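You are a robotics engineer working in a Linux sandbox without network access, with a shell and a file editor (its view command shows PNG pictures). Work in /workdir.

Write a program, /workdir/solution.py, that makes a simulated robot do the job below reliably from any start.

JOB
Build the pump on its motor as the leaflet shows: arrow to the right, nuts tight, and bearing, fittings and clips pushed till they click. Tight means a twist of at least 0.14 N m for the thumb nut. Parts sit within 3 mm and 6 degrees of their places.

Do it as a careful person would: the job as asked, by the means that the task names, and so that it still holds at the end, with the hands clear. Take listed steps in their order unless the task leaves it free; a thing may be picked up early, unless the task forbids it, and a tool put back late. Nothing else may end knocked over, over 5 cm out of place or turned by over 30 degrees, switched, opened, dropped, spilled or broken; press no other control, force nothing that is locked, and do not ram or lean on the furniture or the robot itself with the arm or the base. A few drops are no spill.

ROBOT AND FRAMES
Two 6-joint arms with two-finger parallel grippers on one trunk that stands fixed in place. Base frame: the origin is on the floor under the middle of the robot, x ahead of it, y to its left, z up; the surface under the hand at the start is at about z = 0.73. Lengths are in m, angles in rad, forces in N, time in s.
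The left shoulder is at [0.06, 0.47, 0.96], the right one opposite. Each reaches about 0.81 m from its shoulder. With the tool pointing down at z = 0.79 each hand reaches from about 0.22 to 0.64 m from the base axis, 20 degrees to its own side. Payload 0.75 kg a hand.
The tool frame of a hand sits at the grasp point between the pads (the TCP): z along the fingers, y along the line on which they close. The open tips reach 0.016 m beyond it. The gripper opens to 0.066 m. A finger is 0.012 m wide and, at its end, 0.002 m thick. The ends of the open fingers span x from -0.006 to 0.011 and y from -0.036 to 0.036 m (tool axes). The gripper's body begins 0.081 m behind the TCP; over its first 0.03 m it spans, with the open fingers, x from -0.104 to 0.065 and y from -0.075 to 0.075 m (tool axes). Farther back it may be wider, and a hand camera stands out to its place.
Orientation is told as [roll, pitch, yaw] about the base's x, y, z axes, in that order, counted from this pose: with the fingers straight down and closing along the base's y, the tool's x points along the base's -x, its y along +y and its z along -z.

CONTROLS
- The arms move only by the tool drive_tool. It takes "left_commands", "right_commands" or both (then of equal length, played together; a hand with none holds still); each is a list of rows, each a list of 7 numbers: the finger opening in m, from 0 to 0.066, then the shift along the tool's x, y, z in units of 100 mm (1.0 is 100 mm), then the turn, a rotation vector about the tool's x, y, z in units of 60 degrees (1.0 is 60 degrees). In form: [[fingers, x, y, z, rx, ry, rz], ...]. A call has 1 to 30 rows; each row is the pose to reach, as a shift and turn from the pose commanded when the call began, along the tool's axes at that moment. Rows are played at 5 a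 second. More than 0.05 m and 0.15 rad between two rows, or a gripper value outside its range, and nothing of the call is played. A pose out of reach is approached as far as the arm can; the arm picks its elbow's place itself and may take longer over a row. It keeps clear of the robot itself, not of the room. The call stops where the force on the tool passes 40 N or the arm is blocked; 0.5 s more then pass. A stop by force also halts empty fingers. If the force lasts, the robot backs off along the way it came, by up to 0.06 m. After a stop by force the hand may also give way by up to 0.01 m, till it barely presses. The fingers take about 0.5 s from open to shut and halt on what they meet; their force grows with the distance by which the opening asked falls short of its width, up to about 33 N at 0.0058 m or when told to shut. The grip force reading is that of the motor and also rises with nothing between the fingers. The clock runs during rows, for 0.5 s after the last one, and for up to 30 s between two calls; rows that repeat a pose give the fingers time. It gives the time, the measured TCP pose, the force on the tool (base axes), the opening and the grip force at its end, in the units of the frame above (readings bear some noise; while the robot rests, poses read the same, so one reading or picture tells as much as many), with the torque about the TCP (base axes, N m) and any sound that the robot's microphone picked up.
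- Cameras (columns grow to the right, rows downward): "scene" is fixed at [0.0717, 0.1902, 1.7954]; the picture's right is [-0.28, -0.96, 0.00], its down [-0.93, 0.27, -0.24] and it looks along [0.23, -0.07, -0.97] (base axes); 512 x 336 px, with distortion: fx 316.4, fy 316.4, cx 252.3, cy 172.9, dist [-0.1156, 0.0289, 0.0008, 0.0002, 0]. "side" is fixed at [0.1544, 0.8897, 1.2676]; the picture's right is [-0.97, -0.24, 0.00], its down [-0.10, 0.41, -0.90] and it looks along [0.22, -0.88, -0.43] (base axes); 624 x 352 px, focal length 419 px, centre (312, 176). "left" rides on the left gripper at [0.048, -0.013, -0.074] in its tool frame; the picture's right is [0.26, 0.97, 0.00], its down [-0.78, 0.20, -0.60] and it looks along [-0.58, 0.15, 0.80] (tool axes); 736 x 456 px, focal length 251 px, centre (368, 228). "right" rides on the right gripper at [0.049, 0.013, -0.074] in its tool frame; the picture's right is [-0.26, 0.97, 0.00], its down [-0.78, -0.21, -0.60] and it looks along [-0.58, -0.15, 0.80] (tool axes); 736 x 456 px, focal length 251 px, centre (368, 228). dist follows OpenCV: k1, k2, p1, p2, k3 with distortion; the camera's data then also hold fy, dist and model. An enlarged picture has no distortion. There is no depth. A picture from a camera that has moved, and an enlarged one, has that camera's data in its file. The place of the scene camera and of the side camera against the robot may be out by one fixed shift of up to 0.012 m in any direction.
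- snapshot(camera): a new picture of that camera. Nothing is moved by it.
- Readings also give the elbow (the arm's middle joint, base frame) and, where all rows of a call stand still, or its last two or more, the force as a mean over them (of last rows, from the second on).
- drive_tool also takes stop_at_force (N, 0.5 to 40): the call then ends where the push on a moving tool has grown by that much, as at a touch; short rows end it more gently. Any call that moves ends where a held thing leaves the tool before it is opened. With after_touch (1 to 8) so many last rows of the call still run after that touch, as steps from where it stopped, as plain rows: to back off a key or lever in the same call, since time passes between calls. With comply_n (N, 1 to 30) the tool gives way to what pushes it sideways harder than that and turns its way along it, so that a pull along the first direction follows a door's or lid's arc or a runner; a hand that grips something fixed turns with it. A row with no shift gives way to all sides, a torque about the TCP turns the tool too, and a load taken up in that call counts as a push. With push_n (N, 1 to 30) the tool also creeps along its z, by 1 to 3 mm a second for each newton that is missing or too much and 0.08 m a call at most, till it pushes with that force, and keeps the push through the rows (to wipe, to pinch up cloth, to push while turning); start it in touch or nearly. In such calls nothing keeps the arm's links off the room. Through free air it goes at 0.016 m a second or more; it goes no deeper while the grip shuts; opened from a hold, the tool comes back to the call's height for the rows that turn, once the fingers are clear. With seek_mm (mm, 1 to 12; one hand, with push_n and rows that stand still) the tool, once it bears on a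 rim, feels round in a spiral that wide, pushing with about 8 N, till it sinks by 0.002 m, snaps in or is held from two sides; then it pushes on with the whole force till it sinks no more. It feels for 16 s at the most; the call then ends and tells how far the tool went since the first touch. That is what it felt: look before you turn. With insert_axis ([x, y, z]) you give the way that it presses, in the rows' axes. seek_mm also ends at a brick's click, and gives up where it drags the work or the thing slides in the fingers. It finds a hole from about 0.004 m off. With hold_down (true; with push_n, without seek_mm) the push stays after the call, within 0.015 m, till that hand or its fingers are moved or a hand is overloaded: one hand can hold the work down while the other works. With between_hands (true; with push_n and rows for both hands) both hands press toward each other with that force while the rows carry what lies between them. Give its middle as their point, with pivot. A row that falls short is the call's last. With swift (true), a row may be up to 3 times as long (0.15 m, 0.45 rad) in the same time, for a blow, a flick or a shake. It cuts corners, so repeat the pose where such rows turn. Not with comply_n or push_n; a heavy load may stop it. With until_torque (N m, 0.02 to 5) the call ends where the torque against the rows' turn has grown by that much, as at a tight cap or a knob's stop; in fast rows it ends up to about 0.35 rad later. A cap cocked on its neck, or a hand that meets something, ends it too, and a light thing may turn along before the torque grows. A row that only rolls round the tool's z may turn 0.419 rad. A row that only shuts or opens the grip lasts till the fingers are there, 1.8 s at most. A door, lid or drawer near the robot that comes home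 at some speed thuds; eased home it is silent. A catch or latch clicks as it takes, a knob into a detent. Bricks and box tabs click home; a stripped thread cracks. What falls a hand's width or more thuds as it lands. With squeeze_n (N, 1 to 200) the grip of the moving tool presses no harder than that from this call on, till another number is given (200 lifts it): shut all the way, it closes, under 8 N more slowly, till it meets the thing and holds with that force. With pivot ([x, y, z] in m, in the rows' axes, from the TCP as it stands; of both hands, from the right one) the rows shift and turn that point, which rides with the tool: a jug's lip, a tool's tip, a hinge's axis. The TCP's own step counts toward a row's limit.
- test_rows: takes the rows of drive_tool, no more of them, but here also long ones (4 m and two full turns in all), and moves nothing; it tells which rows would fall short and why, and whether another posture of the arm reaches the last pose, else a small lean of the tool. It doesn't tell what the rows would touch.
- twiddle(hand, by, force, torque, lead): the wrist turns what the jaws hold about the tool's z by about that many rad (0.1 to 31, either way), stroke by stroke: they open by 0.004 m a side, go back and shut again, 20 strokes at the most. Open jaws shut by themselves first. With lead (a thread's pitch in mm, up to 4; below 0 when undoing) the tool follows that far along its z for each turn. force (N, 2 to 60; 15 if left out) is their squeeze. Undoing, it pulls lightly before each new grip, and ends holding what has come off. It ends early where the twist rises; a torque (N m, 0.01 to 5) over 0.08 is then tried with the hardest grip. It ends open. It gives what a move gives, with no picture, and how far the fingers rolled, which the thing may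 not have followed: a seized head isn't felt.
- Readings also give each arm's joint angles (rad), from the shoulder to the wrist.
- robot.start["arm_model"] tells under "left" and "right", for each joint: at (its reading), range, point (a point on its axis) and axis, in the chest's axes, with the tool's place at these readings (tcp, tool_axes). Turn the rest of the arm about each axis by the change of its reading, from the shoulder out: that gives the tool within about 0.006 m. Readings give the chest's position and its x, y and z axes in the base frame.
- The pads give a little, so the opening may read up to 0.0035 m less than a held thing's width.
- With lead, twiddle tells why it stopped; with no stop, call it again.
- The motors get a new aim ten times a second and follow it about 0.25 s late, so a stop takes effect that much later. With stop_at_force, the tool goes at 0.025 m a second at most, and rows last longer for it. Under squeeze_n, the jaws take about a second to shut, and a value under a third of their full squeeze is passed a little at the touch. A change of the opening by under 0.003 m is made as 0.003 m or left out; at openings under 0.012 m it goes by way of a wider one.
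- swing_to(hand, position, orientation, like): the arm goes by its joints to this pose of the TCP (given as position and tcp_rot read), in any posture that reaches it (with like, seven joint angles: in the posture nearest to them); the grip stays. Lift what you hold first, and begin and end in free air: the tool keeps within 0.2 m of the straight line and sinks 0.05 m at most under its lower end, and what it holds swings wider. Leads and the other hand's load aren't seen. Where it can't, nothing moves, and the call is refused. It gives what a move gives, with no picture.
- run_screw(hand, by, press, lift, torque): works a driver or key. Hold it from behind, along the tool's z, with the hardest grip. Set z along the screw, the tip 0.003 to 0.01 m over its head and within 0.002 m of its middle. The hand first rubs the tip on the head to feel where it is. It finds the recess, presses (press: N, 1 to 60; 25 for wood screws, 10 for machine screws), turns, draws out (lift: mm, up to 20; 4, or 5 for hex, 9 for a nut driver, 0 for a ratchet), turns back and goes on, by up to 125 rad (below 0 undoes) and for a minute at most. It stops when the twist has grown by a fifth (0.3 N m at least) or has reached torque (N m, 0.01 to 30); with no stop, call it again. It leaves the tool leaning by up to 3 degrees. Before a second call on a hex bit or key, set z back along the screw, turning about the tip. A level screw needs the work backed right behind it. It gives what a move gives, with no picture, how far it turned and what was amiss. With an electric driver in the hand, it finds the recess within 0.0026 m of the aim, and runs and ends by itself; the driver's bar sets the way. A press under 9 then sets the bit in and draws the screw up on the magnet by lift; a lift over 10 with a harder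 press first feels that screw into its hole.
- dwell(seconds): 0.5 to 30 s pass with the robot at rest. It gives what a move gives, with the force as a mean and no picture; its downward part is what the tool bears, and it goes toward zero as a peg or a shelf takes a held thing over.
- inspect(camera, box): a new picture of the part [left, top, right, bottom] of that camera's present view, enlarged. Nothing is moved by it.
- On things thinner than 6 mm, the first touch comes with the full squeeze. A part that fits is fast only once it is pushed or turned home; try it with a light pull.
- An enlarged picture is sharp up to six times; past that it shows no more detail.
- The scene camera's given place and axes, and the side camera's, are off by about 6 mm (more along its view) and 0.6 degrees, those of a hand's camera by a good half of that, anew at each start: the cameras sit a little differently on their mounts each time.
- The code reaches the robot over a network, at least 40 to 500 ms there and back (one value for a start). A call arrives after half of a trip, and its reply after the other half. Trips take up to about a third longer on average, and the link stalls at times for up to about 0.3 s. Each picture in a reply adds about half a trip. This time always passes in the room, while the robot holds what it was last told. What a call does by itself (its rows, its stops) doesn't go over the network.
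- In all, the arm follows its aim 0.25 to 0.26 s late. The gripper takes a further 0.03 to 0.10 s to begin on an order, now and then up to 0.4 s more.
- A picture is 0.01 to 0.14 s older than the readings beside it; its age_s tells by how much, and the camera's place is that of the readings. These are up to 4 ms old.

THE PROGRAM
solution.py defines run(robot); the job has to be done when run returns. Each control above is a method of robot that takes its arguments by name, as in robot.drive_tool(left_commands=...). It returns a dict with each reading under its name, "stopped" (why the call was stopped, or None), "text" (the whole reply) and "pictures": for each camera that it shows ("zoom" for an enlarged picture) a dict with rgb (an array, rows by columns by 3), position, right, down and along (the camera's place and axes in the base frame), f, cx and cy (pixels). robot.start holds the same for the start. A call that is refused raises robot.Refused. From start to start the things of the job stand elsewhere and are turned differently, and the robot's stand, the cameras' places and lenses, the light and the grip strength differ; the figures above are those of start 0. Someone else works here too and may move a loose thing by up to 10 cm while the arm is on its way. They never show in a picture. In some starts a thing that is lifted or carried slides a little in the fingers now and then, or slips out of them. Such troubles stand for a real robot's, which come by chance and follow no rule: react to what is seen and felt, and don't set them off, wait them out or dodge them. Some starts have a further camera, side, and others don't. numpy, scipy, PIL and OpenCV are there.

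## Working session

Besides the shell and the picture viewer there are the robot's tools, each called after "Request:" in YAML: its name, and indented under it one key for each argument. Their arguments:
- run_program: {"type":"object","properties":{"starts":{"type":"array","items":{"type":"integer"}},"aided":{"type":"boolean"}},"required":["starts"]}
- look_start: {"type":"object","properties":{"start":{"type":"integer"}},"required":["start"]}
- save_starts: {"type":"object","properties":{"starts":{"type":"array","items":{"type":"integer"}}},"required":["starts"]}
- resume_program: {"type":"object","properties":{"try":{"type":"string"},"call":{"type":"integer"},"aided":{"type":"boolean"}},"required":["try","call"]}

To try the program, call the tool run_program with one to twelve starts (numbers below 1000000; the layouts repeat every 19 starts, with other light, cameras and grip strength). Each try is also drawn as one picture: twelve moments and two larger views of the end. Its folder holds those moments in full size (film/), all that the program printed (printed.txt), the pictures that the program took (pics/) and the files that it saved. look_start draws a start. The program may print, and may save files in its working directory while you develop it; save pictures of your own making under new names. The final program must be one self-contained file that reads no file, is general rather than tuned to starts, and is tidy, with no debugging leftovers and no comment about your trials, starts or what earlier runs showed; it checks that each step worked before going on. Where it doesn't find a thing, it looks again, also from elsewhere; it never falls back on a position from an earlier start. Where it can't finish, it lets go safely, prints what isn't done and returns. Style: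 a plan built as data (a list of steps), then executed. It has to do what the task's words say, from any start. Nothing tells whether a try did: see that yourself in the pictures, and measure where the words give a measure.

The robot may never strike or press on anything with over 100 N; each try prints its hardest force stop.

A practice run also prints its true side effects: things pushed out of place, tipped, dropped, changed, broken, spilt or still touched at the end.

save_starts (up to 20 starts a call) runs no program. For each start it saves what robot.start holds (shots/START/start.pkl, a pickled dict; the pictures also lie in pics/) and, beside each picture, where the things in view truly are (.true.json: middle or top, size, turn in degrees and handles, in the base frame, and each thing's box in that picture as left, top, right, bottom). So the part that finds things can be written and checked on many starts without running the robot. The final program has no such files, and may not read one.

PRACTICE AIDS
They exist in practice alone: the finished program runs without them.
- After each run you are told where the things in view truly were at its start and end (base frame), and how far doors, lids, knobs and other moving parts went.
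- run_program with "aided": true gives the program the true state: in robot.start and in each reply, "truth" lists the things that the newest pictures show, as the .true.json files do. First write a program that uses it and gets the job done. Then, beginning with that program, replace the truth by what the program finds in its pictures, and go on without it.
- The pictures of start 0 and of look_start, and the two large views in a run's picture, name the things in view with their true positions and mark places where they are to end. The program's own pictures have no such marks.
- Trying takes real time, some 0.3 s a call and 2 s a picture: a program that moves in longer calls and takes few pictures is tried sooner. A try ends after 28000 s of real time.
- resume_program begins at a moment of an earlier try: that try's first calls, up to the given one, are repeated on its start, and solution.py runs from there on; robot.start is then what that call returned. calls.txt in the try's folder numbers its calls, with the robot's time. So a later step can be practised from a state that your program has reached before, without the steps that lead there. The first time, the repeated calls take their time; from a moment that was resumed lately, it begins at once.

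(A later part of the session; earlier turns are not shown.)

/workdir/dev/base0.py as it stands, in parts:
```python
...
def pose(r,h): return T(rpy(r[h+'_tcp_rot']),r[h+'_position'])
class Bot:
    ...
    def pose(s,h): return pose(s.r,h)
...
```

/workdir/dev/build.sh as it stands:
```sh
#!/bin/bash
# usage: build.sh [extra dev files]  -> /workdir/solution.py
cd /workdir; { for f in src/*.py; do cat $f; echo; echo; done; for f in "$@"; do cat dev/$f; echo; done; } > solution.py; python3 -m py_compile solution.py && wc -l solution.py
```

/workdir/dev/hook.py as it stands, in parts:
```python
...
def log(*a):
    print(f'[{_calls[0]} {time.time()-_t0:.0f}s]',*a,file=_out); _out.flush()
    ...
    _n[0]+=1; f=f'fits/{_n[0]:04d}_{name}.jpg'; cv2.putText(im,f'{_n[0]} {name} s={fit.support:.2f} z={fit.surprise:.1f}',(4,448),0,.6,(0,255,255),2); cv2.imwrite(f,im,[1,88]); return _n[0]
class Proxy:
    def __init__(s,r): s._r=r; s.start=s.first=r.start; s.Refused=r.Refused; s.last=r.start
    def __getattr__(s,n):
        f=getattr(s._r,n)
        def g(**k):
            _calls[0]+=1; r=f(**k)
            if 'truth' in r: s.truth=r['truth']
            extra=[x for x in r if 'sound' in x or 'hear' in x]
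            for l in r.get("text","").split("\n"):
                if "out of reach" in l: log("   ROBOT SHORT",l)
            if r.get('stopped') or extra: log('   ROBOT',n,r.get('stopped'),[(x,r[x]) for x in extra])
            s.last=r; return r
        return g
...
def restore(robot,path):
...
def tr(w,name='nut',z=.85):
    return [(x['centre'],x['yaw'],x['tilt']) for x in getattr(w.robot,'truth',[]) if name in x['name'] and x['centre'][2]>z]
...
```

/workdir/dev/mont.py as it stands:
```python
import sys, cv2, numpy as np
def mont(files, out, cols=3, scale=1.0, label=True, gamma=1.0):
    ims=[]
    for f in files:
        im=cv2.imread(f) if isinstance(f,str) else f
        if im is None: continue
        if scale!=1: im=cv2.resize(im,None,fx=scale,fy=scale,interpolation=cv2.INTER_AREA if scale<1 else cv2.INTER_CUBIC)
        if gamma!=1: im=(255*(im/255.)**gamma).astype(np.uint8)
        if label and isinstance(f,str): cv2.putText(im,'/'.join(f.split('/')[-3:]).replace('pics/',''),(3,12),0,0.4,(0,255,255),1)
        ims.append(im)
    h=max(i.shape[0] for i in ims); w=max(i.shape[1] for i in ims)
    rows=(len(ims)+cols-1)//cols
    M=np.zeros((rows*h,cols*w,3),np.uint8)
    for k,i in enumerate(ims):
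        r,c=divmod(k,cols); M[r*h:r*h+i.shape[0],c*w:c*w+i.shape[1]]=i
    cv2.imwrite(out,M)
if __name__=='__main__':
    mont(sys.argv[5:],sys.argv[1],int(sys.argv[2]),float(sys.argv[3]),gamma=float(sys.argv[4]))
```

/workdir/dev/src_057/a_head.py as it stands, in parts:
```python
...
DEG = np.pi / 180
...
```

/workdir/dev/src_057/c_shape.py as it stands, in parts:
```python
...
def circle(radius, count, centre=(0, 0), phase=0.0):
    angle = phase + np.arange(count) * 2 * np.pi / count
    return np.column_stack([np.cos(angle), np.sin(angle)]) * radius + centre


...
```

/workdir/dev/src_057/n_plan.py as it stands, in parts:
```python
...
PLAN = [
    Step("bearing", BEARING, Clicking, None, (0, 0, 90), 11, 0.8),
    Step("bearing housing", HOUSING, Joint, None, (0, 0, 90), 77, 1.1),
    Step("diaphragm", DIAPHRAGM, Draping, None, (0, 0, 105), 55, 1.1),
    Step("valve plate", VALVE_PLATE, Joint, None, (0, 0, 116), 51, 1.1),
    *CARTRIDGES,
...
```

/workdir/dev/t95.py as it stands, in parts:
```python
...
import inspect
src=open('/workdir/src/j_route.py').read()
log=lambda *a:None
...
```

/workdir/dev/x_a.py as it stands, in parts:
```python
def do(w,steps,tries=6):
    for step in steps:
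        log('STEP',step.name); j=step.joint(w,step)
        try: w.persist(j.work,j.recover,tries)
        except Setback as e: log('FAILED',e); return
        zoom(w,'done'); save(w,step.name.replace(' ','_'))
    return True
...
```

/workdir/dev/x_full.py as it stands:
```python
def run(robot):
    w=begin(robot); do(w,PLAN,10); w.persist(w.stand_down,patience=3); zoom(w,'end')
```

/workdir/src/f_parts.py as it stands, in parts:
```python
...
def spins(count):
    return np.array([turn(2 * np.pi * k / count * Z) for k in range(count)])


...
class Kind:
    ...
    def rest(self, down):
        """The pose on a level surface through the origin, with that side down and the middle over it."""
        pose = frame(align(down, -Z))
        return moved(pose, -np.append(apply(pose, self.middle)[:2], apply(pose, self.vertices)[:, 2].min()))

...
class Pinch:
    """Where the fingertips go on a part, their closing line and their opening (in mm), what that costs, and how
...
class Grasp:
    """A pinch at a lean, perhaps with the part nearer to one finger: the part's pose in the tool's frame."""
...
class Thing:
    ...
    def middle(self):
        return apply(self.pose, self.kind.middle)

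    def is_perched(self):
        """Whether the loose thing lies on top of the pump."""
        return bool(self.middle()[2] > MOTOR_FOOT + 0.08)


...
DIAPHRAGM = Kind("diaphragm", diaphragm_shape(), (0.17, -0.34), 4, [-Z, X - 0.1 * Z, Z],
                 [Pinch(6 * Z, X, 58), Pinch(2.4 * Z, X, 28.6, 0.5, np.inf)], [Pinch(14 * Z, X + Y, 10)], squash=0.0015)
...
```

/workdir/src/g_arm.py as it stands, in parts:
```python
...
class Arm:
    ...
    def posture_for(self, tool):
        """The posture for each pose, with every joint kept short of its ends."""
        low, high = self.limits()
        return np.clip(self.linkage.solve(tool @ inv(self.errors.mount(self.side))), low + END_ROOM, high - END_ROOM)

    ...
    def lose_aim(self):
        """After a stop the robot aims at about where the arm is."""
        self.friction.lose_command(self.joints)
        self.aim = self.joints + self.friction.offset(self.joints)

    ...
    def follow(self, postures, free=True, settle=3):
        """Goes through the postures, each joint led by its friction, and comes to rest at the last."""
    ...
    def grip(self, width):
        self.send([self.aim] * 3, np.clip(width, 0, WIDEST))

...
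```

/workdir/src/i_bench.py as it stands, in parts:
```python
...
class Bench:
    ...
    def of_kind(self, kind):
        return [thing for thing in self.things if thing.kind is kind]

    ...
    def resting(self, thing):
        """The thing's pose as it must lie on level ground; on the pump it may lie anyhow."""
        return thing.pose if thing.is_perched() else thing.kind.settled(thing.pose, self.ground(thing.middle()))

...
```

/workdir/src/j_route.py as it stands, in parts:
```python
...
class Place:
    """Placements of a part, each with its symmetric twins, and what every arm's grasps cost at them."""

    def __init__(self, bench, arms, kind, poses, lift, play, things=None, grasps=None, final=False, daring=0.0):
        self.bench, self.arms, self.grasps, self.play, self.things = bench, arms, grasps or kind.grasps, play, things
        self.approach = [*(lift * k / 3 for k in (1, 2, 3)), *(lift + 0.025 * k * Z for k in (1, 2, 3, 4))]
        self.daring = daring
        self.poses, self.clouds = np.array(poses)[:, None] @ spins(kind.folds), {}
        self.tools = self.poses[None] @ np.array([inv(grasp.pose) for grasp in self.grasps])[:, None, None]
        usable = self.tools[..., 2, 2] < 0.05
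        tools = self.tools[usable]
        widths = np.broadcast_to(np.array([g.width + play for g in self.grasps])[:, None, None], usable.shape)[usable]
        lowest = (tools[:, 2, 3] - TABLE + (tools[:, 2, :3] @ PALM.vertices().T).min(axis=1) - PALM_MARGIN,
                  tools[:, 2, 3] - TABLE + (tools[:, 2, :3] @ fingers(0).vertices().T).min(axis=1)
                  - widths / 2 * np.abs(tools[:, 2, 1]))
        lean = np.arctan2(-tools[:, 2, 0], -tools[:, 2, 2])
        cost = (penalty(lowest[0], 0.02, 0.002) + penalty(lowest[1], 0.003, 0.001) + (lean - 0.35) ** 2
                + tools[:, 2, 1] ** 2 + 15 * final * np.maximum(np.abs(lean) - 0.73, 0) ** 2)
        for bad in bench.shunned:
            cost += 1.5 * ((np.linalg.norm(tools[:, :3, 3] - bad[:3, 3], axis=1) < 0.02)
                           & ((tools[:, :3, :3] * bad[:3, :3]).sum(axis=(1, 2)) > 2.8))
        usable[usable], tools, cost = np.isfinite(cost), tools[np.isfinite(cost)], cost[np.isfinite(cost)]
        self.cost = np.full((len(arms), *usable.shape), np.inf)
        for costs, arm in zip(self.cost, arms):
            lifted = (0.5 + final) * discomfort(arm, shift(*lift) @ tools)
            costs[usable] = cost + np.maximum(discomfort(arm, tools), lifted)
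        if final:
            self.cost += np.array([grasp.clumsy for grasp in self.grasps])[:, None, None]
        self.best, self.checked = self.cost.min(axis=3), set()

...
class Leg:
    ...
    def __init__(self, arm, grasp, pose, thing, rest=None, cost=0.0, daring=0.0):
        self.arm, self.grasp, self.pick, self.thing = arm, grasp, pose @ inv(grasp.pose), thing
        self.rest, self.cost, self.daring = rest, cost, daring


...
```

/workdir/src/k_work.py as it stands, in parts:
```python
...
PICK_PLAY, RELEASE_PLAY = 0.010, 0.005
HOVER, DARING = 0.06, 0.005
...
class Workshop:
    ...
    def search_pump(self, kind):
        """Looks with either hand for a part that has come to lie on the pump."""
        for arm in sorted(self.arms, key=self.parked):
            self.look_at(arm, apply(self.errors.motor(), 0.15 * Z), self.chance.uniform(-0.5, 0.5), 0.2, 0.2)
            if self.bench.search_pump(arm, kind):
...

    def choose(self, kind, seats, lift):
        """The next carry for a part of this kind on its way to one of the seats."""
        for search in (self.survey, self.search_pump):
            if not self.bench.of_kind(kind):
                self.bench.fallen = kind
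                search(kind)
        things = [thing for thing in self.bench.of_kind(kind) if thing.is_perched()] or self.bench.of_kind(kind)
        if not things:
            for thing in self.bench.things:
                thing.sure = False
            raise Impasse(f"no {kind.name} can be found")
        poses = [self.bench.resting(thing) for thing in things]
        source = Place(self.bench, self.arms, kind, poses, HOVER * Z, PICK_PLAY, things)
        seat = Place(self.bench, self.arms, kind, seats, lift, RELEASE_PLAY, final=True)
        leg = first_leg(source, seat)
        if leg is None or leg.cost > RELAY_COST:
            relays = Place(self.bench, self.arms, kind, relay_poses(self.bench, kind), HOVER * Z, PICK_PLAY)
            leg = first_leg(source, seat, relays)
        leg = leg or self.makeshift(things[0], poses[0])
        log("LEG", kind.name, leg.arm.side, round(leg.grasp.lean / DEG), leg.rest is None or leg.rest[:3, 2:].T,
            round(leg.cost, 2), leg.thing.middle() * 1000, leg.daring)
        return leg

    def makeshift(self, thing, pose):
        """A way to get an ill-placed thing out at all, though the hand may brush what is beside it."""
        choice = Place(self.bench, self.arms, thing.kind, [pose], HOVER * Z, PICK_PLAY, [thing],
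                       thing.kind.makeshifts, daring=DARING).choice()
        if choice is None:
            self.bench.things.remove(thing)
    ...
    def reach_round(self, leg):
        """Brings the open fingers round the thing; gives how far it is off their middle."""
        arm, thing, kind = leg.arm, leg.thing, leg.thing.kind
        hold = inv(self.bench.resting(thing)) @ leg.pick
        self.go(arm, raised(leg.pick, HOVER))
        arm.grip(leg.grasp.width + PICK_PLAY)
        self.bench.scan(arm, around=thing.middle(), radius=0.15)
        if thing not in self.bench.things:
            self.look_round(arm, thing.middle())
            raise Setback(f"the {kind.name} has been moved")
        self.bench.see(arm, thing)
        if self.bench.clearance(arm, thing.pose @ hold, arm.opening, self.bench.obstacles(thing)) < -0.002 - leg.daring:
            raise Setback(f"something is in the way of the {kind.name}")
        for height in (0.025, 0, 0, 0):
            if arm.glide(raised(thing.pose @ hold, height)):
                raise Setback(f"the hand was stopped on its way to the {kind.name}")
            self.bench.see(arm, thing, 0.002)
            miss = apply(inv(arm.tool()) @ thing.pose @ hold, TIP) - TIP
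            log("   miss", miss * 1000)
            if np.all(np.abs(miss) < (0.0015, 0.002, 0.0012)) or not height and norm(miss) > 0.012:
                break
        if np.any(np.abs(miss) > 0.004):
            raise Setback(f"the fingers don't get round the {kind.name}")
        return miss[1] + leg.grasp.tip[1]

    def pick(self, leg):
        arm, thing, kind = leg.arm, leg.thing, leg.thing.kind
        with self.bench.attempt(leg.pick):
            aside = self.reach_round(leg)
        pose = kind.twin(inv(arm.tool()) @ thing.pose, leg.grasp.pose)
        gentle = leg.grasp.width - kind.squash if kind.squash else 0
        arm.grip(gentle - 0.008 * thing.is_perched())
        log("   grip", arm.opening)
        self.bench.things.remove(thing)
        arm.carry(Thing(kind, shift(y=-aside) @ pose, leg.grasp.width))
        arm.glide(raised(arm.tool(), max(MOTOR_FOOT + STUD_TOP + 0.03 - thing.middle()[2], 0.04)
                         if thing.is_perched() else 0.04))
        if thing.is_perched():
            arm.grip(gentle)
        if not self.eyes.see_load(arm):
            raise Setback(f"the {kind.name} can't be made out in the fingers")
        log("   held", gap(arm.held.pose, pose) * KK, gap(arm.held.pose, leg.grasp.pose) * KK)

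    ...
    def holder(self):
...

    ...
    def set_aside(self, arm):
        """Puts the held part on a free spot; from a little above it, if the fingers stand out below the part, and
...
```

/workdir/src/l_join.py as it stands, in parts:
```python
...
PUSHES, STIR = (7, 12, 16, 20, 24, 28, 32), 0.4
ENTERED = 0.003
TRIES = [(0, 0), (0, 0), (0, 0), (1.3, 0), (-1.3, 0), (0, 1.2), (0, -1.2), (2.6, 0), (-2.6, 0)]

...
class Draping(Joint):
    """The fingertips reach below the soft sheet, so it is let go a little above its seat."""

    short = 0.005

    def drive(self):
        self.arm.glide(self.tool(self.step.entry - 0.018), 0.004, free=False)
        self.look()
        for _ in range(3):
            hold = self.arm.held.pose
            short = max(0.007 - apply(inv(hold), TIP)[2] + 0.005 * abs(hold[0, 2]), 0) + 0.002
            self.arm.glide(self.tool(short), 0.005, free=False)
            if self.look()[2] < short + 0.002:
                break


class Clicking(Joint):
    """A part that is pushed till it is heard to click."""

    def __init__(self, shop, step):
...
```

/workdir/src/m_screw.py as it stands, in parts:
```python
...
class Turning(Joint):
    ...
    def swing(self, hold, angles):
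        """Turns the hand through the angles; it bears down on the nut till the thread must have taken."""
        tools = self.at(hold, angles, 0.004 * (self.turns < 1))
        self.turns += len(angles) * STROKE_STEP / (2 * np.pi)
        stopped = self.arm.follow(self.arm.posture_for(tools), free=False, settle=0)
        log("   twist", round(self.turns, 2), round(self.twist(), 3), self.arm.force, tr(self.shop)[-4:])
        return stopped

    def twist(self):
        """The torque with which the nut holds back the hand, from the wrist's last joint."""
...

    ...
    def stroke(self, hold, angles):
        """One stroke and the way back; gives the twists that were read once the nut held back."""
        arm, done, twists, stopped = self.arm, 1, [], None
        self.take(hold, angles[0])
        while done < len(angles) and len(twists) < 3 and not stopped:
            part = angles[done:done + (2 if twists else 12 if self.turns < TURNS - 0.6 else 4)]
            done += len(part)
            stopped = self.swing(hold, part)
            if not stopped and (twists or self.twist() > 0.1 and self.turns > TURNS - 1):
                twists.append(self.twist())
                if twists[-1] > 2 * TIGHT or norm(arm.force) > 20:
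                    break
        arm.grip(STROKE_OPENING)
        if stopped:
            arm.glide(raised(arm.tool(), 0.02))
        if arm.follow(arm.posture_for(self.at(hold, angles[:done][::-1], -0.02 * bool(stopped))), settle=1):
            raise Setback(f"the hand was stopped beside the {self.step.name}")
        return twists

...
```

```bash
cd /workdir; grep -n "def circle" -A6 src/b_geom.py; grep -n "def corners" -A4 src/b_geom.py; PYTHONPATH=. python3 - <<'E'
from dev.ed import *
sub('src/k_work.py','''        gentle = leg.grasp.width - kind.squash if kind.squash else 0
        arm.grip(gentle - 0.008 * thing.is_perched())
''','''        arm.grip(leg.grasp.width - kind.squash if kind.squash else 0)
''')
sub('src/k_work.py','''        if thing.is_perched():
            arm.grip(gentle)
''','')
sub('src/k_work.py','''        leg = leg or self.makeshift(things[0], poses[0])
        log("LEG", kind.name, leg.arm.side, round(leg.grasp.lean / DEG), leg.rest is None or leg.rest[:3, 2:].T,
            round(leg.cost, 2), leg.thing.middle() * 1000, leg.daring)
        return leg

    def makeshift(self, thing, pose):
        """A way to get an ill-placed thing out at all, though the hand may brush what is beside it."""
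        choice = Place(self.bench, self.arms, thing.kind, [pose], HOVER * Z, PICK_PLAY, [thing],
                       thing.kind.makeshifts, daring=DARING).choice()
''','''        return leg or self.makeshift(things[0], kind.makeshifts)

    def makeshift(self, thing, grasps, twins=True):
        """A way to get an ill-placed thing out at all, though the hand may brush what is beside it."""
        choice = Place(self.bench, self.arms, thing.kind, [self.bench.resting(thing)], HOVER * Z, PICK_PLAY, [thing],
                       grasps, daring=DARING, twins=twins).choice()
''')
sub('src/k_work.py','''        arm, thing, kind = leg.arm, leg.thing, leg.thing.kind
        with self.bench.attempt''','''        arm, thing, kind = leg.arm, leg.thing, leg.thing.kind
        log("LEG", kind.name, leg.arm.side, round(leg.grasp.lean / DEG), leg.rest is None or leg.rest[:3, 2:].T,
            round(leg.cost, 2), leg.thing.middle() * 1000, leg.daring)
        with self.bench.attempt''')
sub('src/j_route.py','''    def __init__(self, bench, arms, kind, poses, lift, play, things=None, grasps=None, final=False, daring=0.0):
''','''    def __init__(self, bench, arms, kind, poses, lift, play, things=None, grasps=None, final=False, daring=0.0,
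                 twins=True):
''')
sub('src/j_route.py','''np.array(poses)[:, None] @ spins(kind.folds), {}''','''np.array(poses)[:, None] @ spins(kind.folds if twins else 1), {}''')
sub('src/l_join.py','''    short = 0.005

    def drive(self):
''','''    short = 0.005

    def adopt(self):
        """A sheet that hangs steeply on two studs jams if it is pushed: it is taken off by its low side."""
        shop = self.shop
        for thing in shop.bench.of_kind(self.kind):
            if thing.is_perched() and 0.5 < thing.pose[2, 2] < np.cos(WEDGED):
                x, y = min(circle(19, 4), key=lambda side: thing.pose[2, :2] @ side)
                pinch = Pinch((x, y, 1), (-y, x, 0), 58)
                grasps = [Grasp(pinch, lean * DEG, way) for lean in np.arange(-60, 61, 7.5) for way in (1, -1)]
                shop.pick(shop.makeshift(thing, grasps, twins=False))
                shop.set_aside(shop.holder())
        super().adopt()

    def drive(self):
''')
sub('src/l_join.py','ENTERED = 0.003\n','ENTERED, WEDGED = 0.003, 14 * DEG\n')
sub('src/m_screw.py','''        stopped = self.arm.follow(self.arm.posture_for(tools), free=False, settle=0)
        log("   twist", round(self.turns, 2), round(self.twist(), 3), self.arm.force, tr(self.shop)[-4:])
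        return stopped
''','''        return self.arm.follow(self.arm.posture_for(tools), free=False, settle=0)
''')
sub('src/m_screw.py','''            stopped = self.swing(hold, part)
''','''            stopped = self.swing(hold, part)
            log("   twist", round(self.turns, 2), round(self.twist(), 3), self.arm.force, tr(self.shop)[-4:])
''')
E
grep -n "def align" -A12 src/b_geom.py
cat > dev/x_t.py <<'E'
def run(robot):
    w,_=restore(Proxy(robot),'/workdir/runs/067_start51/state_bearing_housing.pkl')
    for a in w.arms: a.lose_aim()
    w.bench.things=[t for t in w.bench.things if t.kind is not DIAPHRAGM]
    w.search_pump(DIAPHRAGM); do(w,PLAN[2:4],10)
E
dev/build.sh hook.py x_a.py x_t.py
```

```text
64:def align(a, b):
65-    """The smallest turn that takes direction a to direction b."""
66-    axis = np.cross(a, b)
67-    if norm(axis) < 1e-9 and np.dot(a, b) < 0:
68-        return rot(np.pi * unit(np.cross(a, X if abs(a[0]) < 0.9 * norm(a) else Y)))
69-    return rot(unit(axis) * np.arctan2(norm(axis), np.dot(a, b)))
70-
71-
72-def angle_between(a, b):
73-    return float(np.arctan2(norm(np.cross(a, b)), np.dot(a, b)))
74-
75-
76-def heading(v):
2623 solution.py
```

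Request:
resume_program:
  try: "066_start51"
  call: 333
  aided: true

```text
start 51: the program ran to its end; ended at 673 s after 81 calls; force stops 0; side effects: none; picture: runs/076_start51/film.png
truly, at the start (base frame, m): bearing housing middle [0.632, 0.327, 0.741], turned -45.0 degrees; pump diaphragm middle [0.279, 0.244, 0.735], turned -49.0 degrees; valve plate middle [0.273, 0.027, 0.736], turned -64.0 degrees; valve cartridge middle [0.275, 0.129, 0.739], turned 122.0 degrees; valve cartridge middle [0.512, 0.075, 0.739], turned -25.0 degrees; valve cartridge middle [0.29, 0.336, 0.739], turned 147.0 degrees; valve cartridge middle [0.516, -0.14, 0.739], turned 62.0 degrees; pump cover middle [0.503, -0.305, 0.745], turned 110.0 degrees; drive bearing middle [0.329, -0.082, 0.737], turned -29.0 degrees; thumb nut middle [0.241, -0.104, 0.737], turned 72.0 degrees; thumb nut middle [0.243, -0.166, 0.737], turned -151.0 degrees; thumb nut middle [0.361, -0.139, 0.737], turned -168.0 degrees; thumb nut middle [0.387, -0.224, 0.737], turned -130.0 degrees; port fitting middle [0.469, 0.383, 0.742], turned 104.0 degrees; port clip middle [0.514, -0.189, 0.737], turned 169.0 degrees; port fitting middle [0.31, -0.329, 0.742], turned 125.0 degrees
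truly, at the end (base frame, m): bearing housing middle [0.461, -0.05, 0.833], turned -180.0 degrees; pump diaphragm middle [0.459, -0.05, 0.842], turned 90.0 degrees; valve plate middle [0.46, -0.049, 0.854], turned 180.0 degrees; valve cartridge middle [0.275, 0.129, 0.739], turned 122.0 degrees; valve cartridge middle [0.512, 0.075, 0.739], turned -25.0 degrees; valve cartridge middle [0.29, 0.336, 0.739], turned 147.0 degrees; valve cartridge middle [0.516, -0.14, 0.739], turned 62.0 degrees; pump cover middle [0.503, -0.305, 0.745], turned 110.0 degrees; thumb nut middle [0.241, -0.104, 0.737], turned 72.0 degrees; thumb nut middle [0.243, -0.166, 0.737], turned -151.0 degrees; thumb nut middle [0.361, -0.139, 0.737], turned -168.0 degrees; thumb nut middle [0.387, -0.224, 0.737], turned -130.0 degrees; port fitting middle [0.469, 0.383, 0.742], turned 104.0 degrees; port clip middle [0.514, -0.189, 0.737], turned 169.0 degrees; port fitting middle [0.31, -0.329, 0.742], turned 125.0 degrees; port clip middle [0.523, -0.413, 0.737], turned -10.0 degrees
```

```bash
cd /workdir; cat runs/076_start51/out.txt | grep -v -e sight -e patch -e scan | cut -c1-200 | tail -70
```

```text
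[200 3s] perch 2 s=0.85 z=0.6 n=495 [458.75 -50.74 884.46]
[200 3s] STEP diaphragm
[200 4s] LEG diaphragm right 45 True 0.0 [458.76 -48.74 889.85] 0.005
[207 13s]    miss [10.38  1.48 24.07]
[209 16s]    miss [-1.46  0.9   0.54]
[210 17s]    grip 0.0564
[212 20s] load 7 s=0.17 z=1.6 n=705 [16.2   0.42  5.05]
[212 21s] load 8 s=0.84 z=3.3 n=706 [17.67  0.   12.77]
[212 21s]    held [ 2.58 -0.81  8.96 -0.03 -0.65  0.19] [ 1.13  0.    9.5  -0.17 -0.69 -0.02]
[215 31s] load 9 s=0.86 z=0.3 n=719 [17.72  0.02 12.71]
[218 37s] LEG diaphragm right 15 True 0.78 [ 387.55 -306.57  734.57] 0.0
[225 46s]    miss [ 7.2   2.62 24.02]
[227 48s]    miss [-1.71 -0.41  0.27]
[229 50s]    miss [-1.62  2.43 -0.59]
[231 51s]    miss [-1.38 -1.07  0.2 ]
[232 53s]    grip 0.0564
[234 56s] load 16 s=0.86 z=0.7 n=753 [ 2.92  0.08 21.87]
[234 56s]    held [ 0.36  1.18 -0.13 -0.45  0.38  0.06] [-1.03  0.08  0.08 -0.17  0.17 -0.01]
[237 65s] load 17 s=0.86 z=0.1 n=690 [ 2.95  0.09 21.87]
[237 66s]    J [-0.4 -1.  72.2 -0.2  0.1 -0.2] F [ 1.  2. -0.] [([0.461, -0.05, 0.914], 90.0, 0)]
[239 69s] load 19 s=0.86 z=0.1 n=710 [ 2.92  0.08 21.93]
[239 69s]    J [-0.2 -0.  61.4  0.  -0.  -0.1] F [-0.  0.  0.] [([0.461, -0.05, 0.903], 90.0, 0)]
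[241 72s] load 21 s=0.85 z=3.5 n=690 [ 3.46  0.45 23.53]
[241 72s]    J [ 0.2  0.6 47.8  1.7 -2.3  0.1] F [-2. -2. -0.] [([0.46, -0.05, 0.89], 90.0, 3)]
[243 75s] load 23 s=0.85 z=2.7 n=629 [ 4.42  0.46 23.8 ]
[243 75s]    J [-0.5 -0.2 34.4  1.6 -0.1  0.2] F [ 1.  3. -1.] [([0.46, -0.05, 0.877], 90.0, 2)]
[245 78s] load 25 s=0.75 z=6.5 n=568 [ 5.76  0.13 22.15]
[245 78s]    J [-0.2  0.6  4.2  7.9  0.1  0.2] F [2. 1. 0.] [([0.459, -0.05, 0.847], 90.0, 9)]
[248 82s]    CHECK diaphragm [-0.87  0.07  0.26 -0.   -0.    0.51]
[249 82s] zoom 29 done
[249 82s] SAVED diaphragm call 249 clock None
[249 82s] STEP valve plate
[249 83s] LEG valve plate right 15 True 0.32 [272.55  27.28 736.93] 0.0
[254 90s]      [('bearing housing', 0.27), ('valve plate', 0.22), ('cover', 0.17), ('holder', 0.17)]
[254 90s] bearing_housing 31 s=0.29 z=2.3 n=242 [178.35 -21.86 723.13]
[255 91s]      [('bearing', 0.09), ('bearing housing', 0.17), ('valve plate', 0.2), ('cover', 0.21), ('fitting', 0.13), ('holder', 0.13)]
[255 91s] cover 32 s=0.40 z=2.7 n=132 [141.93 -13.02 735.13]
[256 93s]      [('bearing', 0.11), ('bearing housing', 0.25), ('valve plate', 0.17), ('cover', 0.15), ('fitting', 0.13), ('holder', 0.14)]
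[256 93s] bearing_housing 33 s=0.27 z=2.2 n=284 [179.11  -4.51 723.55]
[259 96s]    miss [ 4.7  -1.15 23.32]
[261 98s]    miss [-0.61 -0.62 -0.31]
[262 99s]    grip 0.0571
[264 102s] load 37 s=0.93 z=0.2 n=506 [ 3.5   0.03 22.05]
[264 102s]    held [ 0.03  0.67  0.08 -0.13 -0.03  0.06] [-0.58  0.03 -0.23  0.1  -0.04  0.05]
[267 112s] load 38 s=0.92 z=0.4 n=477 [ 3.59  0.02 22.01]
[267 113s]    J [ 1.7  0.3 65.3  0.  -0.1  0.4] F [ 0.  0. -0.] [([0.46, -0.048, 0.919], -180.0, 0)]
[269 115s] load 40 s=0.91 z=0.4 n=495 [ 3.58 -0.   22.  ]
[269 115s]    J [ 0.6  0.6 54.9  0.2 -0.1 -0.1] F [ 0. -0. -1.] [([0.46, -0.049, 0.908], 180.0, 0)]
[271 119s] load 42 s=0.91 z=0.4 n=498 [ 3.59  0.01 21.99]
[271 119s]    J [ 0.9 -0.4 46.3 -0.1 -0.2  0.1] F [3. 2. 0.] [([0.461, -0.049, 0.9], 180.0, 0)]
[273 122s] load 44 s=0.90 z=0.5 n=441 [ 3.61  0.02 21.98]
[273 122s]    J [-0.2  0.9 13.3  0.3  0.  -0.1] F [-1. -2. -1.] [([0.46, -0.05, 0.867], 180.0, 0)]
[275 126s] load 46 s=0.90 z=0.5 n=335 [ 3.59  0.02 21.95]
[275 126s]    J [ 0.6  0.2  0.6 -0.1 -0.2  0.1] F [-0.  0. -0.] [([0.46, -0.049, 0.854], 180.0, 0)]
[278 130s]    CHECK valve plate [-0.01  0.73  0.58 -0.    0.   -0.07]
[279 130s] zoom 50 done
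[279 130s] SAVED valve_plate call 279 clock None
```

```bash
cd /workdir; grep -n "SETBACK\|SAVED" runs/067_start51/out.txt | head; cat > dev/x_t.py <<'E'
def run(robot):
    w,_=restore(Proxy(robot),'/workdir/runs/067_start51/state_setback3.pkl')
    for a in w.arms: a.lose_aim()
    log([(t.kind.name,t.middle()) for t in w.bench.things if t.kind is DIAPHRAGM],list(w.eyes.built),tr(w,'diaph',.8))
    do(w,PLAN[2:4],10)
E
dev/build.sh hook.py x_a.py x_t.py
```

```text
268:[136 172s] SAVED survey call 136 clock None
312:[168 227s] SAVED bearing call 168 clock None
349:[198 272s] SAVED bearing_housing call 198 clock None
391:[227 318s] SETBACK the diaphragm can't be made out in the fingers
393:[228 319s] SAVED setback1 call 228 clock None
399:[235 329s] SETBACK the left arm was stopped on its way
401:[236 330s] SAVED setback2 call 236 clock None
418:[256 369s] SETBACK the diaphragm isn't seen in its place
420:[257 369s] SAVED setback3 call 257 clock None
2623 solution.py
```

Request:
resume_program:
  try: "067_start51"
  call: 257
  aided: true

```text
start 51: the program crashed; ended at 470 s after 0 calls; force stops 0; side effects: none; picture: runs/077_start51/film.png
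truly, at the start (base frame, m): bearing housing middle [0.632, 0.327, 0.741], turned -45.0 degrees; pump diaphragm middle [0.279, 0.244, 0.735], turned -49.0 degrees; valve plate middle [0.273, 0.027, 0.736], turned -64.0 degrees; valve cartridge middle [0.275, 0.129, 0.739], turned 122.0 degrees; valve cartridge middle [0.512, 0.075, 0.739], turned -25.0 degrees; valve cartridge middle [0.29, 0.336, 0.739], turned 147.0 degrees; valve cartridge middle [0.516, -0.14, 0.739], turned 62.0 degrees; pump cover middle [0.503, -0.305, 0.745], turned 110.0 degrees; drive bearing middle [0.329, -0.082, 0.737], turned -29.0 degrees; thumb nut middle [0.241, -0.104, 0.737], turned 72.0 degrees; thumb nut middle [0.243, -0.166, 0.737], turned -151.0 degrees; thumb nut middle [0.361, -0.139, 0.737], turned -168.0 degrees; thumb nut middle [0.387, -0.224, 0.737], turned -130.0 degrees; port fitting middle [0.469, 0.383, 0.742], turned 104.0 degrees; port clip middle [0.514, -0.189, 0.737], turned 169.0 degrees; port fitting middle [0.31, -0.329, 0.742], turned 125.0 degrees
truly, at the end (base frame, m): bearing housing middle [0.461, -0.051, 0.833], turned 180.0 degrees; pump diaphragm middle [0.46, -0.062, 0.848], turned 0.0 degrees; valve plate middle [0.273, 0.027, 0.736], turned -64.0 degrees; valve cartridge middle [0.275, 0.129, 0.739], turned 122.0 degrees; valve cartridge middle [0.512, 0.075, 0.739], turned -25.0 degrees; valve cartridge middle [0.29, 0.336, 0.739], turned 147.0 degrees; valve cartridge middle [0.516, -0.14, 0.739], turned 62.0 degrees; pump cover middle [0.503, -0.305, 0.745], turned 110.0 degrees; drive bearing middle [0.46, -0.05, 0.829], turned -61.0 degrees; thumb nut middle [0.241, -0.104, 0.737], turned 72.0 degrees; thumb nut middle [0.243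, -0.166, 0.737], turned -151.0 degrees; thumb nut middle [0.361, -0.139, 0.737], turned -168.0 degrees; thumb nut middle [0.387, -0.224, 0.737], turned -130.0 degrees; port fitting middle [0.469, 0.383, 0.742], turned 104.0 degrees; port clip middle [0.514, -0.189, 0.737], turned 169.0 degrees; port fitting middle [0.31, -0.329, 0.742], turned 125.0 degrees
Traceback (most recent call last):
  File "solution.py", line 2621, in run
    log([(t.kind.name,t.middle()) for t in w.bench.things if t.kind is DIAPHRAGM],list(w.eyes.built),tr(w,'diaph',.8))
                                                                                                     ~~^^^^^^^^^^^^^^
  File "solution.py", line 2593, in tr
    return [(x['centre'],x['yaw'],x['tilt']) for x in getattr(w.robot,'truth',[]) if name in x['name'] and x['centre'][2]>z]
                                                      ~~~~~~~^^^^^^^^^^^^^^^^^^^^
TypeError: 'function' object is not iterable
```

```bash
cd /workdir; ls runs | tail -2; cat runs/077_start51/out.txt | grep -v -e sight -e patch -e scan -e load | cut -c1-200 | tail -50
```

```text
076_start51
077_start51
```

```bash
cd /workdir; sed -i "s/,tr(w,'diaph',.8))/)/" dev/x_t.py; dev/build.sh hook.py x_a.py x_t.py
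```

```text
2623 solution.py
```

Request:
resume_program:
  try: "067_start51"
  call: 257
  aided: true

```text
start 51: the program ran to its end; ended at 861 s after 285 calls; force stops 0; side effects: none; picture: runs/078_start51/film.png
truly, at the start (base frame, m): bearing housing middle [0.632, 0.327, 0.741], turned -45.0 degrees; pump diaphragm middle [0.279, 0.244, 0.735], turned -49.0 degrees; valve plate middle [0.273, 0.027, 0.736], turned -64.0 degrees; valve cartridge middle [0.275, 0.129, 0.739], turned 122.0 degrees; valve cartridge middle [0.512, 0.075, 0.739], turned -25.0 degrees; valve cartridge middle [0.29, 0.336, 0.739], turned 147.0 degrees; valve cartridge middle [0.516, -0.14, 0.739], turned 62.0 degrees; pump cover middle [0.503, -0.305, 0.745], turned 110.0 degrees; drive bearing middle [0.329, -0.082, 0.737], turned -29.0 degrees; thumb nut middle [0.241, -0.104, 0.737], turned 72.0 degrees; thumb nut middle [0.243, -0.166, 0.737], turned -151.0 degrees; thumb nut middle [0.361, -0.139, 0.737], turned -168.0 degrees; thumb nut middle [0.387, -0.224, 0.737], turned -130.0 degrees; port fitting middle [0.469, 0.383, 0.742], turned 104.0 degrees; port clip middle [0.514, -0.189, 0.737], turned 169.0 degrees; port fitting middle [0.31, -0.329, 0.742], turned 125.0 degrees
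truly, at the end (base frame, m): bearing housing middle [0.46, -0.051, 0.833], turned -180.0 degrees; pump diaphragm middle [0.458, -0.063, 0.849], turned -8.0 degrees; valve plate middle [0.273, 0.027, 0.736], turned -64.0 degrees; valve cartridge middle [0.275, 0.129, 0.739], turned 122.0 degrees; valve cartridge middle [0.512, 0.075, 0.739], turned -25.0 degrees; valve cartridge middle [0.29, 0.336, 0.739], turned 147.0 degrees; valve cartridge middle [0.516, -0.14, 0.739], turned 62.0 degrees; pump cover middle [0.503, -0.305, 0.745], turned 110.0 degrees; thumb nut middle [0.241, -0.104, 0.737], turned 72.0 degrees; thumb nut middle [0.243, -0.166, 0.737], turned -151.0 degrees; thumb nut middle [0.361, -0.139, 0.737], turned -168.0 degrees; thumb nut middle [0.387, -0.224, 0.737], turned -130.0 degrees; port fitting middle [0.469, 0.383, 0.742], turned 104.0 degrees; port clip middle [0.514, -0.189, 0.737], turned 169.0 degrees; port fitting middle [0.31, -0.329, 0.742], turned 125.0 degrees; port clip middle [0.523, -0.413, 0.737], turned -10.0 degrees
```

```bash
cd /workdir; cat runs/078_start51/out.txt | grep -v -e sight -e patch -e scan -e load | cut -c1-200 | tail -50; sed -n 375,420p runs/067_start51/out.txt | grep -v -e sight -e patch| cut -c1-200
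```

```text
[503 306s] fitting 159 s=0.07 z=2.0 n=230 [194.35 219.85 743.83]
[504 307s]      [('bearing', 0.03), ('fitting', 0.08)]
[504 307s] fitting 160 s=0.16 z=2.0 n=93 [202.93 269.79 743.94]
[505 309s]      [('bearing', 0.15), ('diaphragm', 0.14), ('diaphragm', 0.1), ('diaphragm', 0.14), ('thumb nut', 0.29), ('thumb nut', 0.33), ('thumb nut', 0.21)]
[505 309s] thumb_nut 161 s=0.34 z=0.6 n=64 [542.93 -73.83 740.39]
[506 310s]      [('bearing', 0.11), ('diaphragm', 0.11), ('cartridge', 0.13), ('cartridge', 0.22), ('cartridge', 0.12)]
[506 310s] cartridge 162 s=0.23 z=1.0 n=55 [555.15 -62.81 735.79]
[507 311s]      [('bearing', 0.15), ('thumb nut', 0.29), ('thumb nut', 0.27), ('thumb nut', 0.14), ('thumb nut', 0.26)]
[507 311s] thumb_nut 163 s=0.29 z=0.5 n=70 [545.4  -64.33 729.98]
[508 313s]      [('bearing', 0.24), ('fitting', 0.16)]
[508 313s] bearing 164 s=0.32 z=1.2 n=125 [ 638.04 -181.49  731.33]
[509 314s]      [('bearing', 0.19), ('fitting', 0.21)]
[509 314s] fitting 165 s=0.26 z=1.6 n=170 [ 639.45 -232.56  744.12]
[510 315s]      [('bearing', 0.23), ('fitting', 0.27)]
[510 315s] fitting 166 s=0.29 z=1.5 n=194 [ 637.95 -143.67  743.83]
[511 316s]      [('bearing', 0.19)]
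[511 316s] bearing 167 s=0.46 z=1.5 n=31 [624.12  30.72 731.29]
[513 318s] perch 169 s=0.88 z=1.2 n=472 [457.36 -63.16 844.48]
[513 320s] LEG diaphragm right 22 True 0.0 [457.46 -62.43 850.18] 0.005
[517 326s]      [('cartridge', 0.1), ('cartridge', 0.14), ('cartridge', 0.08)]
[517 326s] cartridge 171 s=0.15 z=1.2 n=94 [558.82 -85.79 735.6 ]
[520 329s]    miss [ 7.74  0.74 23.27]
[522 332s]    miss [-1.71 -0.78 -2.7 ]
[524 334s]    miss [ 0.85  0.62 -0.41]
[525 335s]    grip 0.0576
[526 336s]    ROBOT drive_tool stopped in row 6 (right hand): the held thing left the tool; the commanded pose is now the measured one []
[526 336s]    STOP stopped in row 6 (right hand): the held thing left the tool; the commanded pose is now the measured one [ 0.74  0.69  1.08  0.17  1.18 -0.74] [ 0.73  0.62  0.97  0.17  1.3  -0.73]
[526 336s] SETBACK the diaphragm isn't in the fingers
[527 337s] zoom 176 setback
[527 337s] SAVED setback10 call 527 clock None
[532 342s]      [('bearing', 0.02), ('valve plate', 0.1), ('fitting', 0.05)]
[532 342s] valve_plate 178 s=0.18 z=1.3 n=197 [187.23 181.44 730.62]
[533 344s]      [('bearing', 0.02), ('fitting', 0.05)]
[533 344s] fitting 179 s=0.10 z=1.7 n=189 [201.72 119.06 740.84]
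[534 345s]      [('bearing', 0.02), ('fitting', 0.1)]
[534 345s] fitting 180 s=0.22 z=2.1 n=84 [203.32 255.02 744.35]
[535 346s]      [('bearing', 0.19), ('diaphragm', 0.12), ('diaphragm', 0.11), ('diaphragm', 0.15), ('thumb nut', 0.25), ('thumb nut', 0.28), ('thumb nut', 0.12)]
[535 346s] thumb_nut 181 s=0.30 z=0.9 n=68 [542.4  -72.61 740.67]
[536 347s]      [('bearing', 0.09), ('cartridge', 0.11), ('cartridge', 0.23), ('cartridge', 0.13)]
[536 347s] cartridge 182 s=0.25 z=0.9 n=63 [565.56 -80.12 736.35]
[537 349s]      [('bearing', 0.2), ('diaphragm', 0.08), ('thumb nut', 0.28), ('thumb nut', 0.29), ('thumb nut', 0.22), ('thumb nut', 0.25)]
[537 349s] thumb_nut 183 s=0.30 z=0.3 n=66 [541.03 -73.   740.86]
[538 350s]      [('bearing', 0.25), ('fitting', 0.15)]
[538 350s] bearing 184 s=0.34 z=1.1 n=120 [ 640.1  -182.41  730.6 ]
[539 351s]      [('bearing', 0.18)]
[539 351s] bearing 185 s=0.25 z=1.1 n=124 [ 641.71 -207.19  731.08]
[540 352s]      [('bearing', 0.22)]
[540 352s] bearing 186 s=0.31 z=1.2 n=107 [ 637.02 -160.02  731.25]
[542 354s] perch 188 s=0.92 z=1.2 n=481 [457.7  -63.08 843.81]
[542 354s] FAILED the diaphragm isn't in the fingers
[217 304s]    J [ 0.7  1.2 71.5  0.2  0.1  0.2] F [-3.  3. -2.] [([0.461, -0.049, 0.914], 0.0, 0)]
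[219 306s] load 152 s=0.80 z=1.9 n=687 [ 5.94 -0.15 22.02]
[219 307s]    J [-0.5 -0.  50.2 -1.4  1.8  0.2] F [ 2. -2. -1.] [([0.46, -0.05, 0.893], 0.0, 2)]
[221 309s] load 154 s=0.81 z=1.8 n=637 [ 5.94 -0.18 21.97]
[221 309s]    J [ 1.5  0.8 67.9 -0.8 -0.2 -0.2] F [-4.  4. -0.] [([0.462, -0.049, 0.91], 0.0, 1)]
[223 312s] load 156 s=0.81 z=1.7 n=657 [ 5.96 -0.17 21.93]
[223 312s]    J [ 0.4  0.3 61.4  0.1 -0.1 -0.2] F [-2.  2. -0.] [([0.461, -0.05, 0.903], 0.0, 0)]
[225 315s] load 158 s=0.82 z=3.6 n=648 [ 5.88 -0.39 21.73]
[225 315s]    J [-0.5  0.5 44.7  0.1  1.7  0.2] F [ 4. -4. -0.] [([0.46, -0.05, 0.887], 0.0, 2)]
[227 318s] load 160 s=0.07 z=1.8 n=642 [ 5.14 -0.38 20.53]
[227 318s] load 161 s=0.10 z=2.5 n=587 [ 4.66 -0.49 16.12]
[227 318s] SETBACK the diaphragm can't be made out in the fingers
[228 319s] zoom 162 setback
[228 319s] SAVED setback1 call 228 clock None
[235 329s]    STOP a row fell short [ 0.13 -0.61  2.09  0.11  1.81  0.39] [-0.02 -0.48  2.03  0.05  1.56 -0.02]
[235 329s] SETBACK the left arm was stopped on its way
[236 330s] zoom 167 setback
[236 330s] SAVED setback2 call 236 clock None
[256 369s] perch 183 s=0.90 z=0.9 n=479 [459.75 -62.48 843.23]
[256 369s] SETBACK the diaphragm isn't seen in its place
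[257 369s] zoom 184 setback
[257 369s] SAVED setback3 call 257 clock None
```

```bash
cd /workdir; ls runs/067_start51/fits | sed -n 156,185p | tr '\n' ' '; d=runs/067_start51/fits; python3 dev/mont.py dev/m.png 3 0.7 1 $d/0158* $d/0160* $d/0162* $d/0167* $d/0183* $d/0184*; sed -n 226,237p runs/067_start51/calls.txt | cut -c1-220
```

```text
0156_load.jpg 0157_sight.jpg 0158_load.jpg 0159_sight.jpg 0160_load.jpg 0161_load.jpg 0162_side_setback.jpg 0163_sight.jpg 0164_sight.jpg 0165_sight.jpg 0166_sight.jpg 0167_side_setback.jpg 0168_sight.jpg 0169_sight.jpg 0170_sight.jpg 0171_sight.jpg 0172_sight.jpg 0173_sight.jpg 0174_sight.jpg 0175_sight.jpg 0176_sight.jpg 0177_sight.jpg 0178_sight.jpg 0179_sight.jpg 0180_sight.jpg 0181_sight.jpg 0182_sight.jpg 0183_perch.jpg 0184_side_setback.jpg 226 377.2 s drive_tool
227 378.0 s inspect
228 378.7 s inspect
229 380.3 s drive_tool
230 381.7 s drive_tool
231 384.5 s drive_tool
232 384.8 s inspect
233 389.8 s drive_tool
234 390.1 s inspect
235 396.7 s drive_tool
236 397.0 s inspect
237 397.5 s inspect
```

View /workdir/dev/m.png

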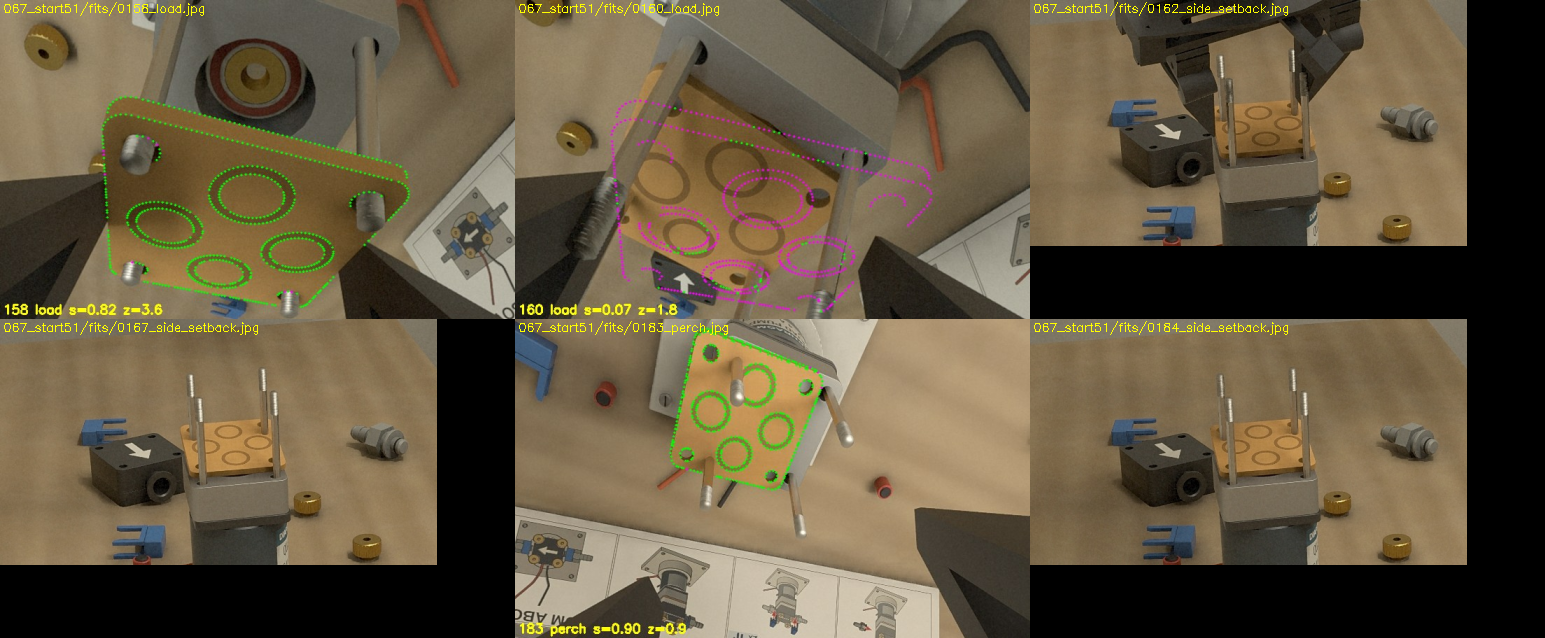

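```bash
cd /workdir; sed -i 's/^class Proxy:/class Proxy:\n    truth=[]/' dev/hook.py; cp -r src dev/src_079; dev/build.sh hook.py x_a.py x_full.py; cat dev/sum.sh
```

```text
2621 solution.py
#!/bin/bash
for d in /workdir/runs/$1_*; do echo "== $(basename $d): $(grep -c 'SAVED' $d/out.txt) saved; last: $(grep SAVED $d/out.txt | grep -v setback | tail -1 | cut -d' ' -f4); snaps $(grep -c "'snap'" $d/out.txt)"; awk '/ STEP /{s=$4" "$5" "$6} /SETBACK|FAILED|CRASH|WRONG|MISSING|EXTRA/||(/ROBOT/&&!/snap/){print "  <"s"> " substr($0,1,170)}' $d/out.txt | sed 's/  */ /g'; done
```

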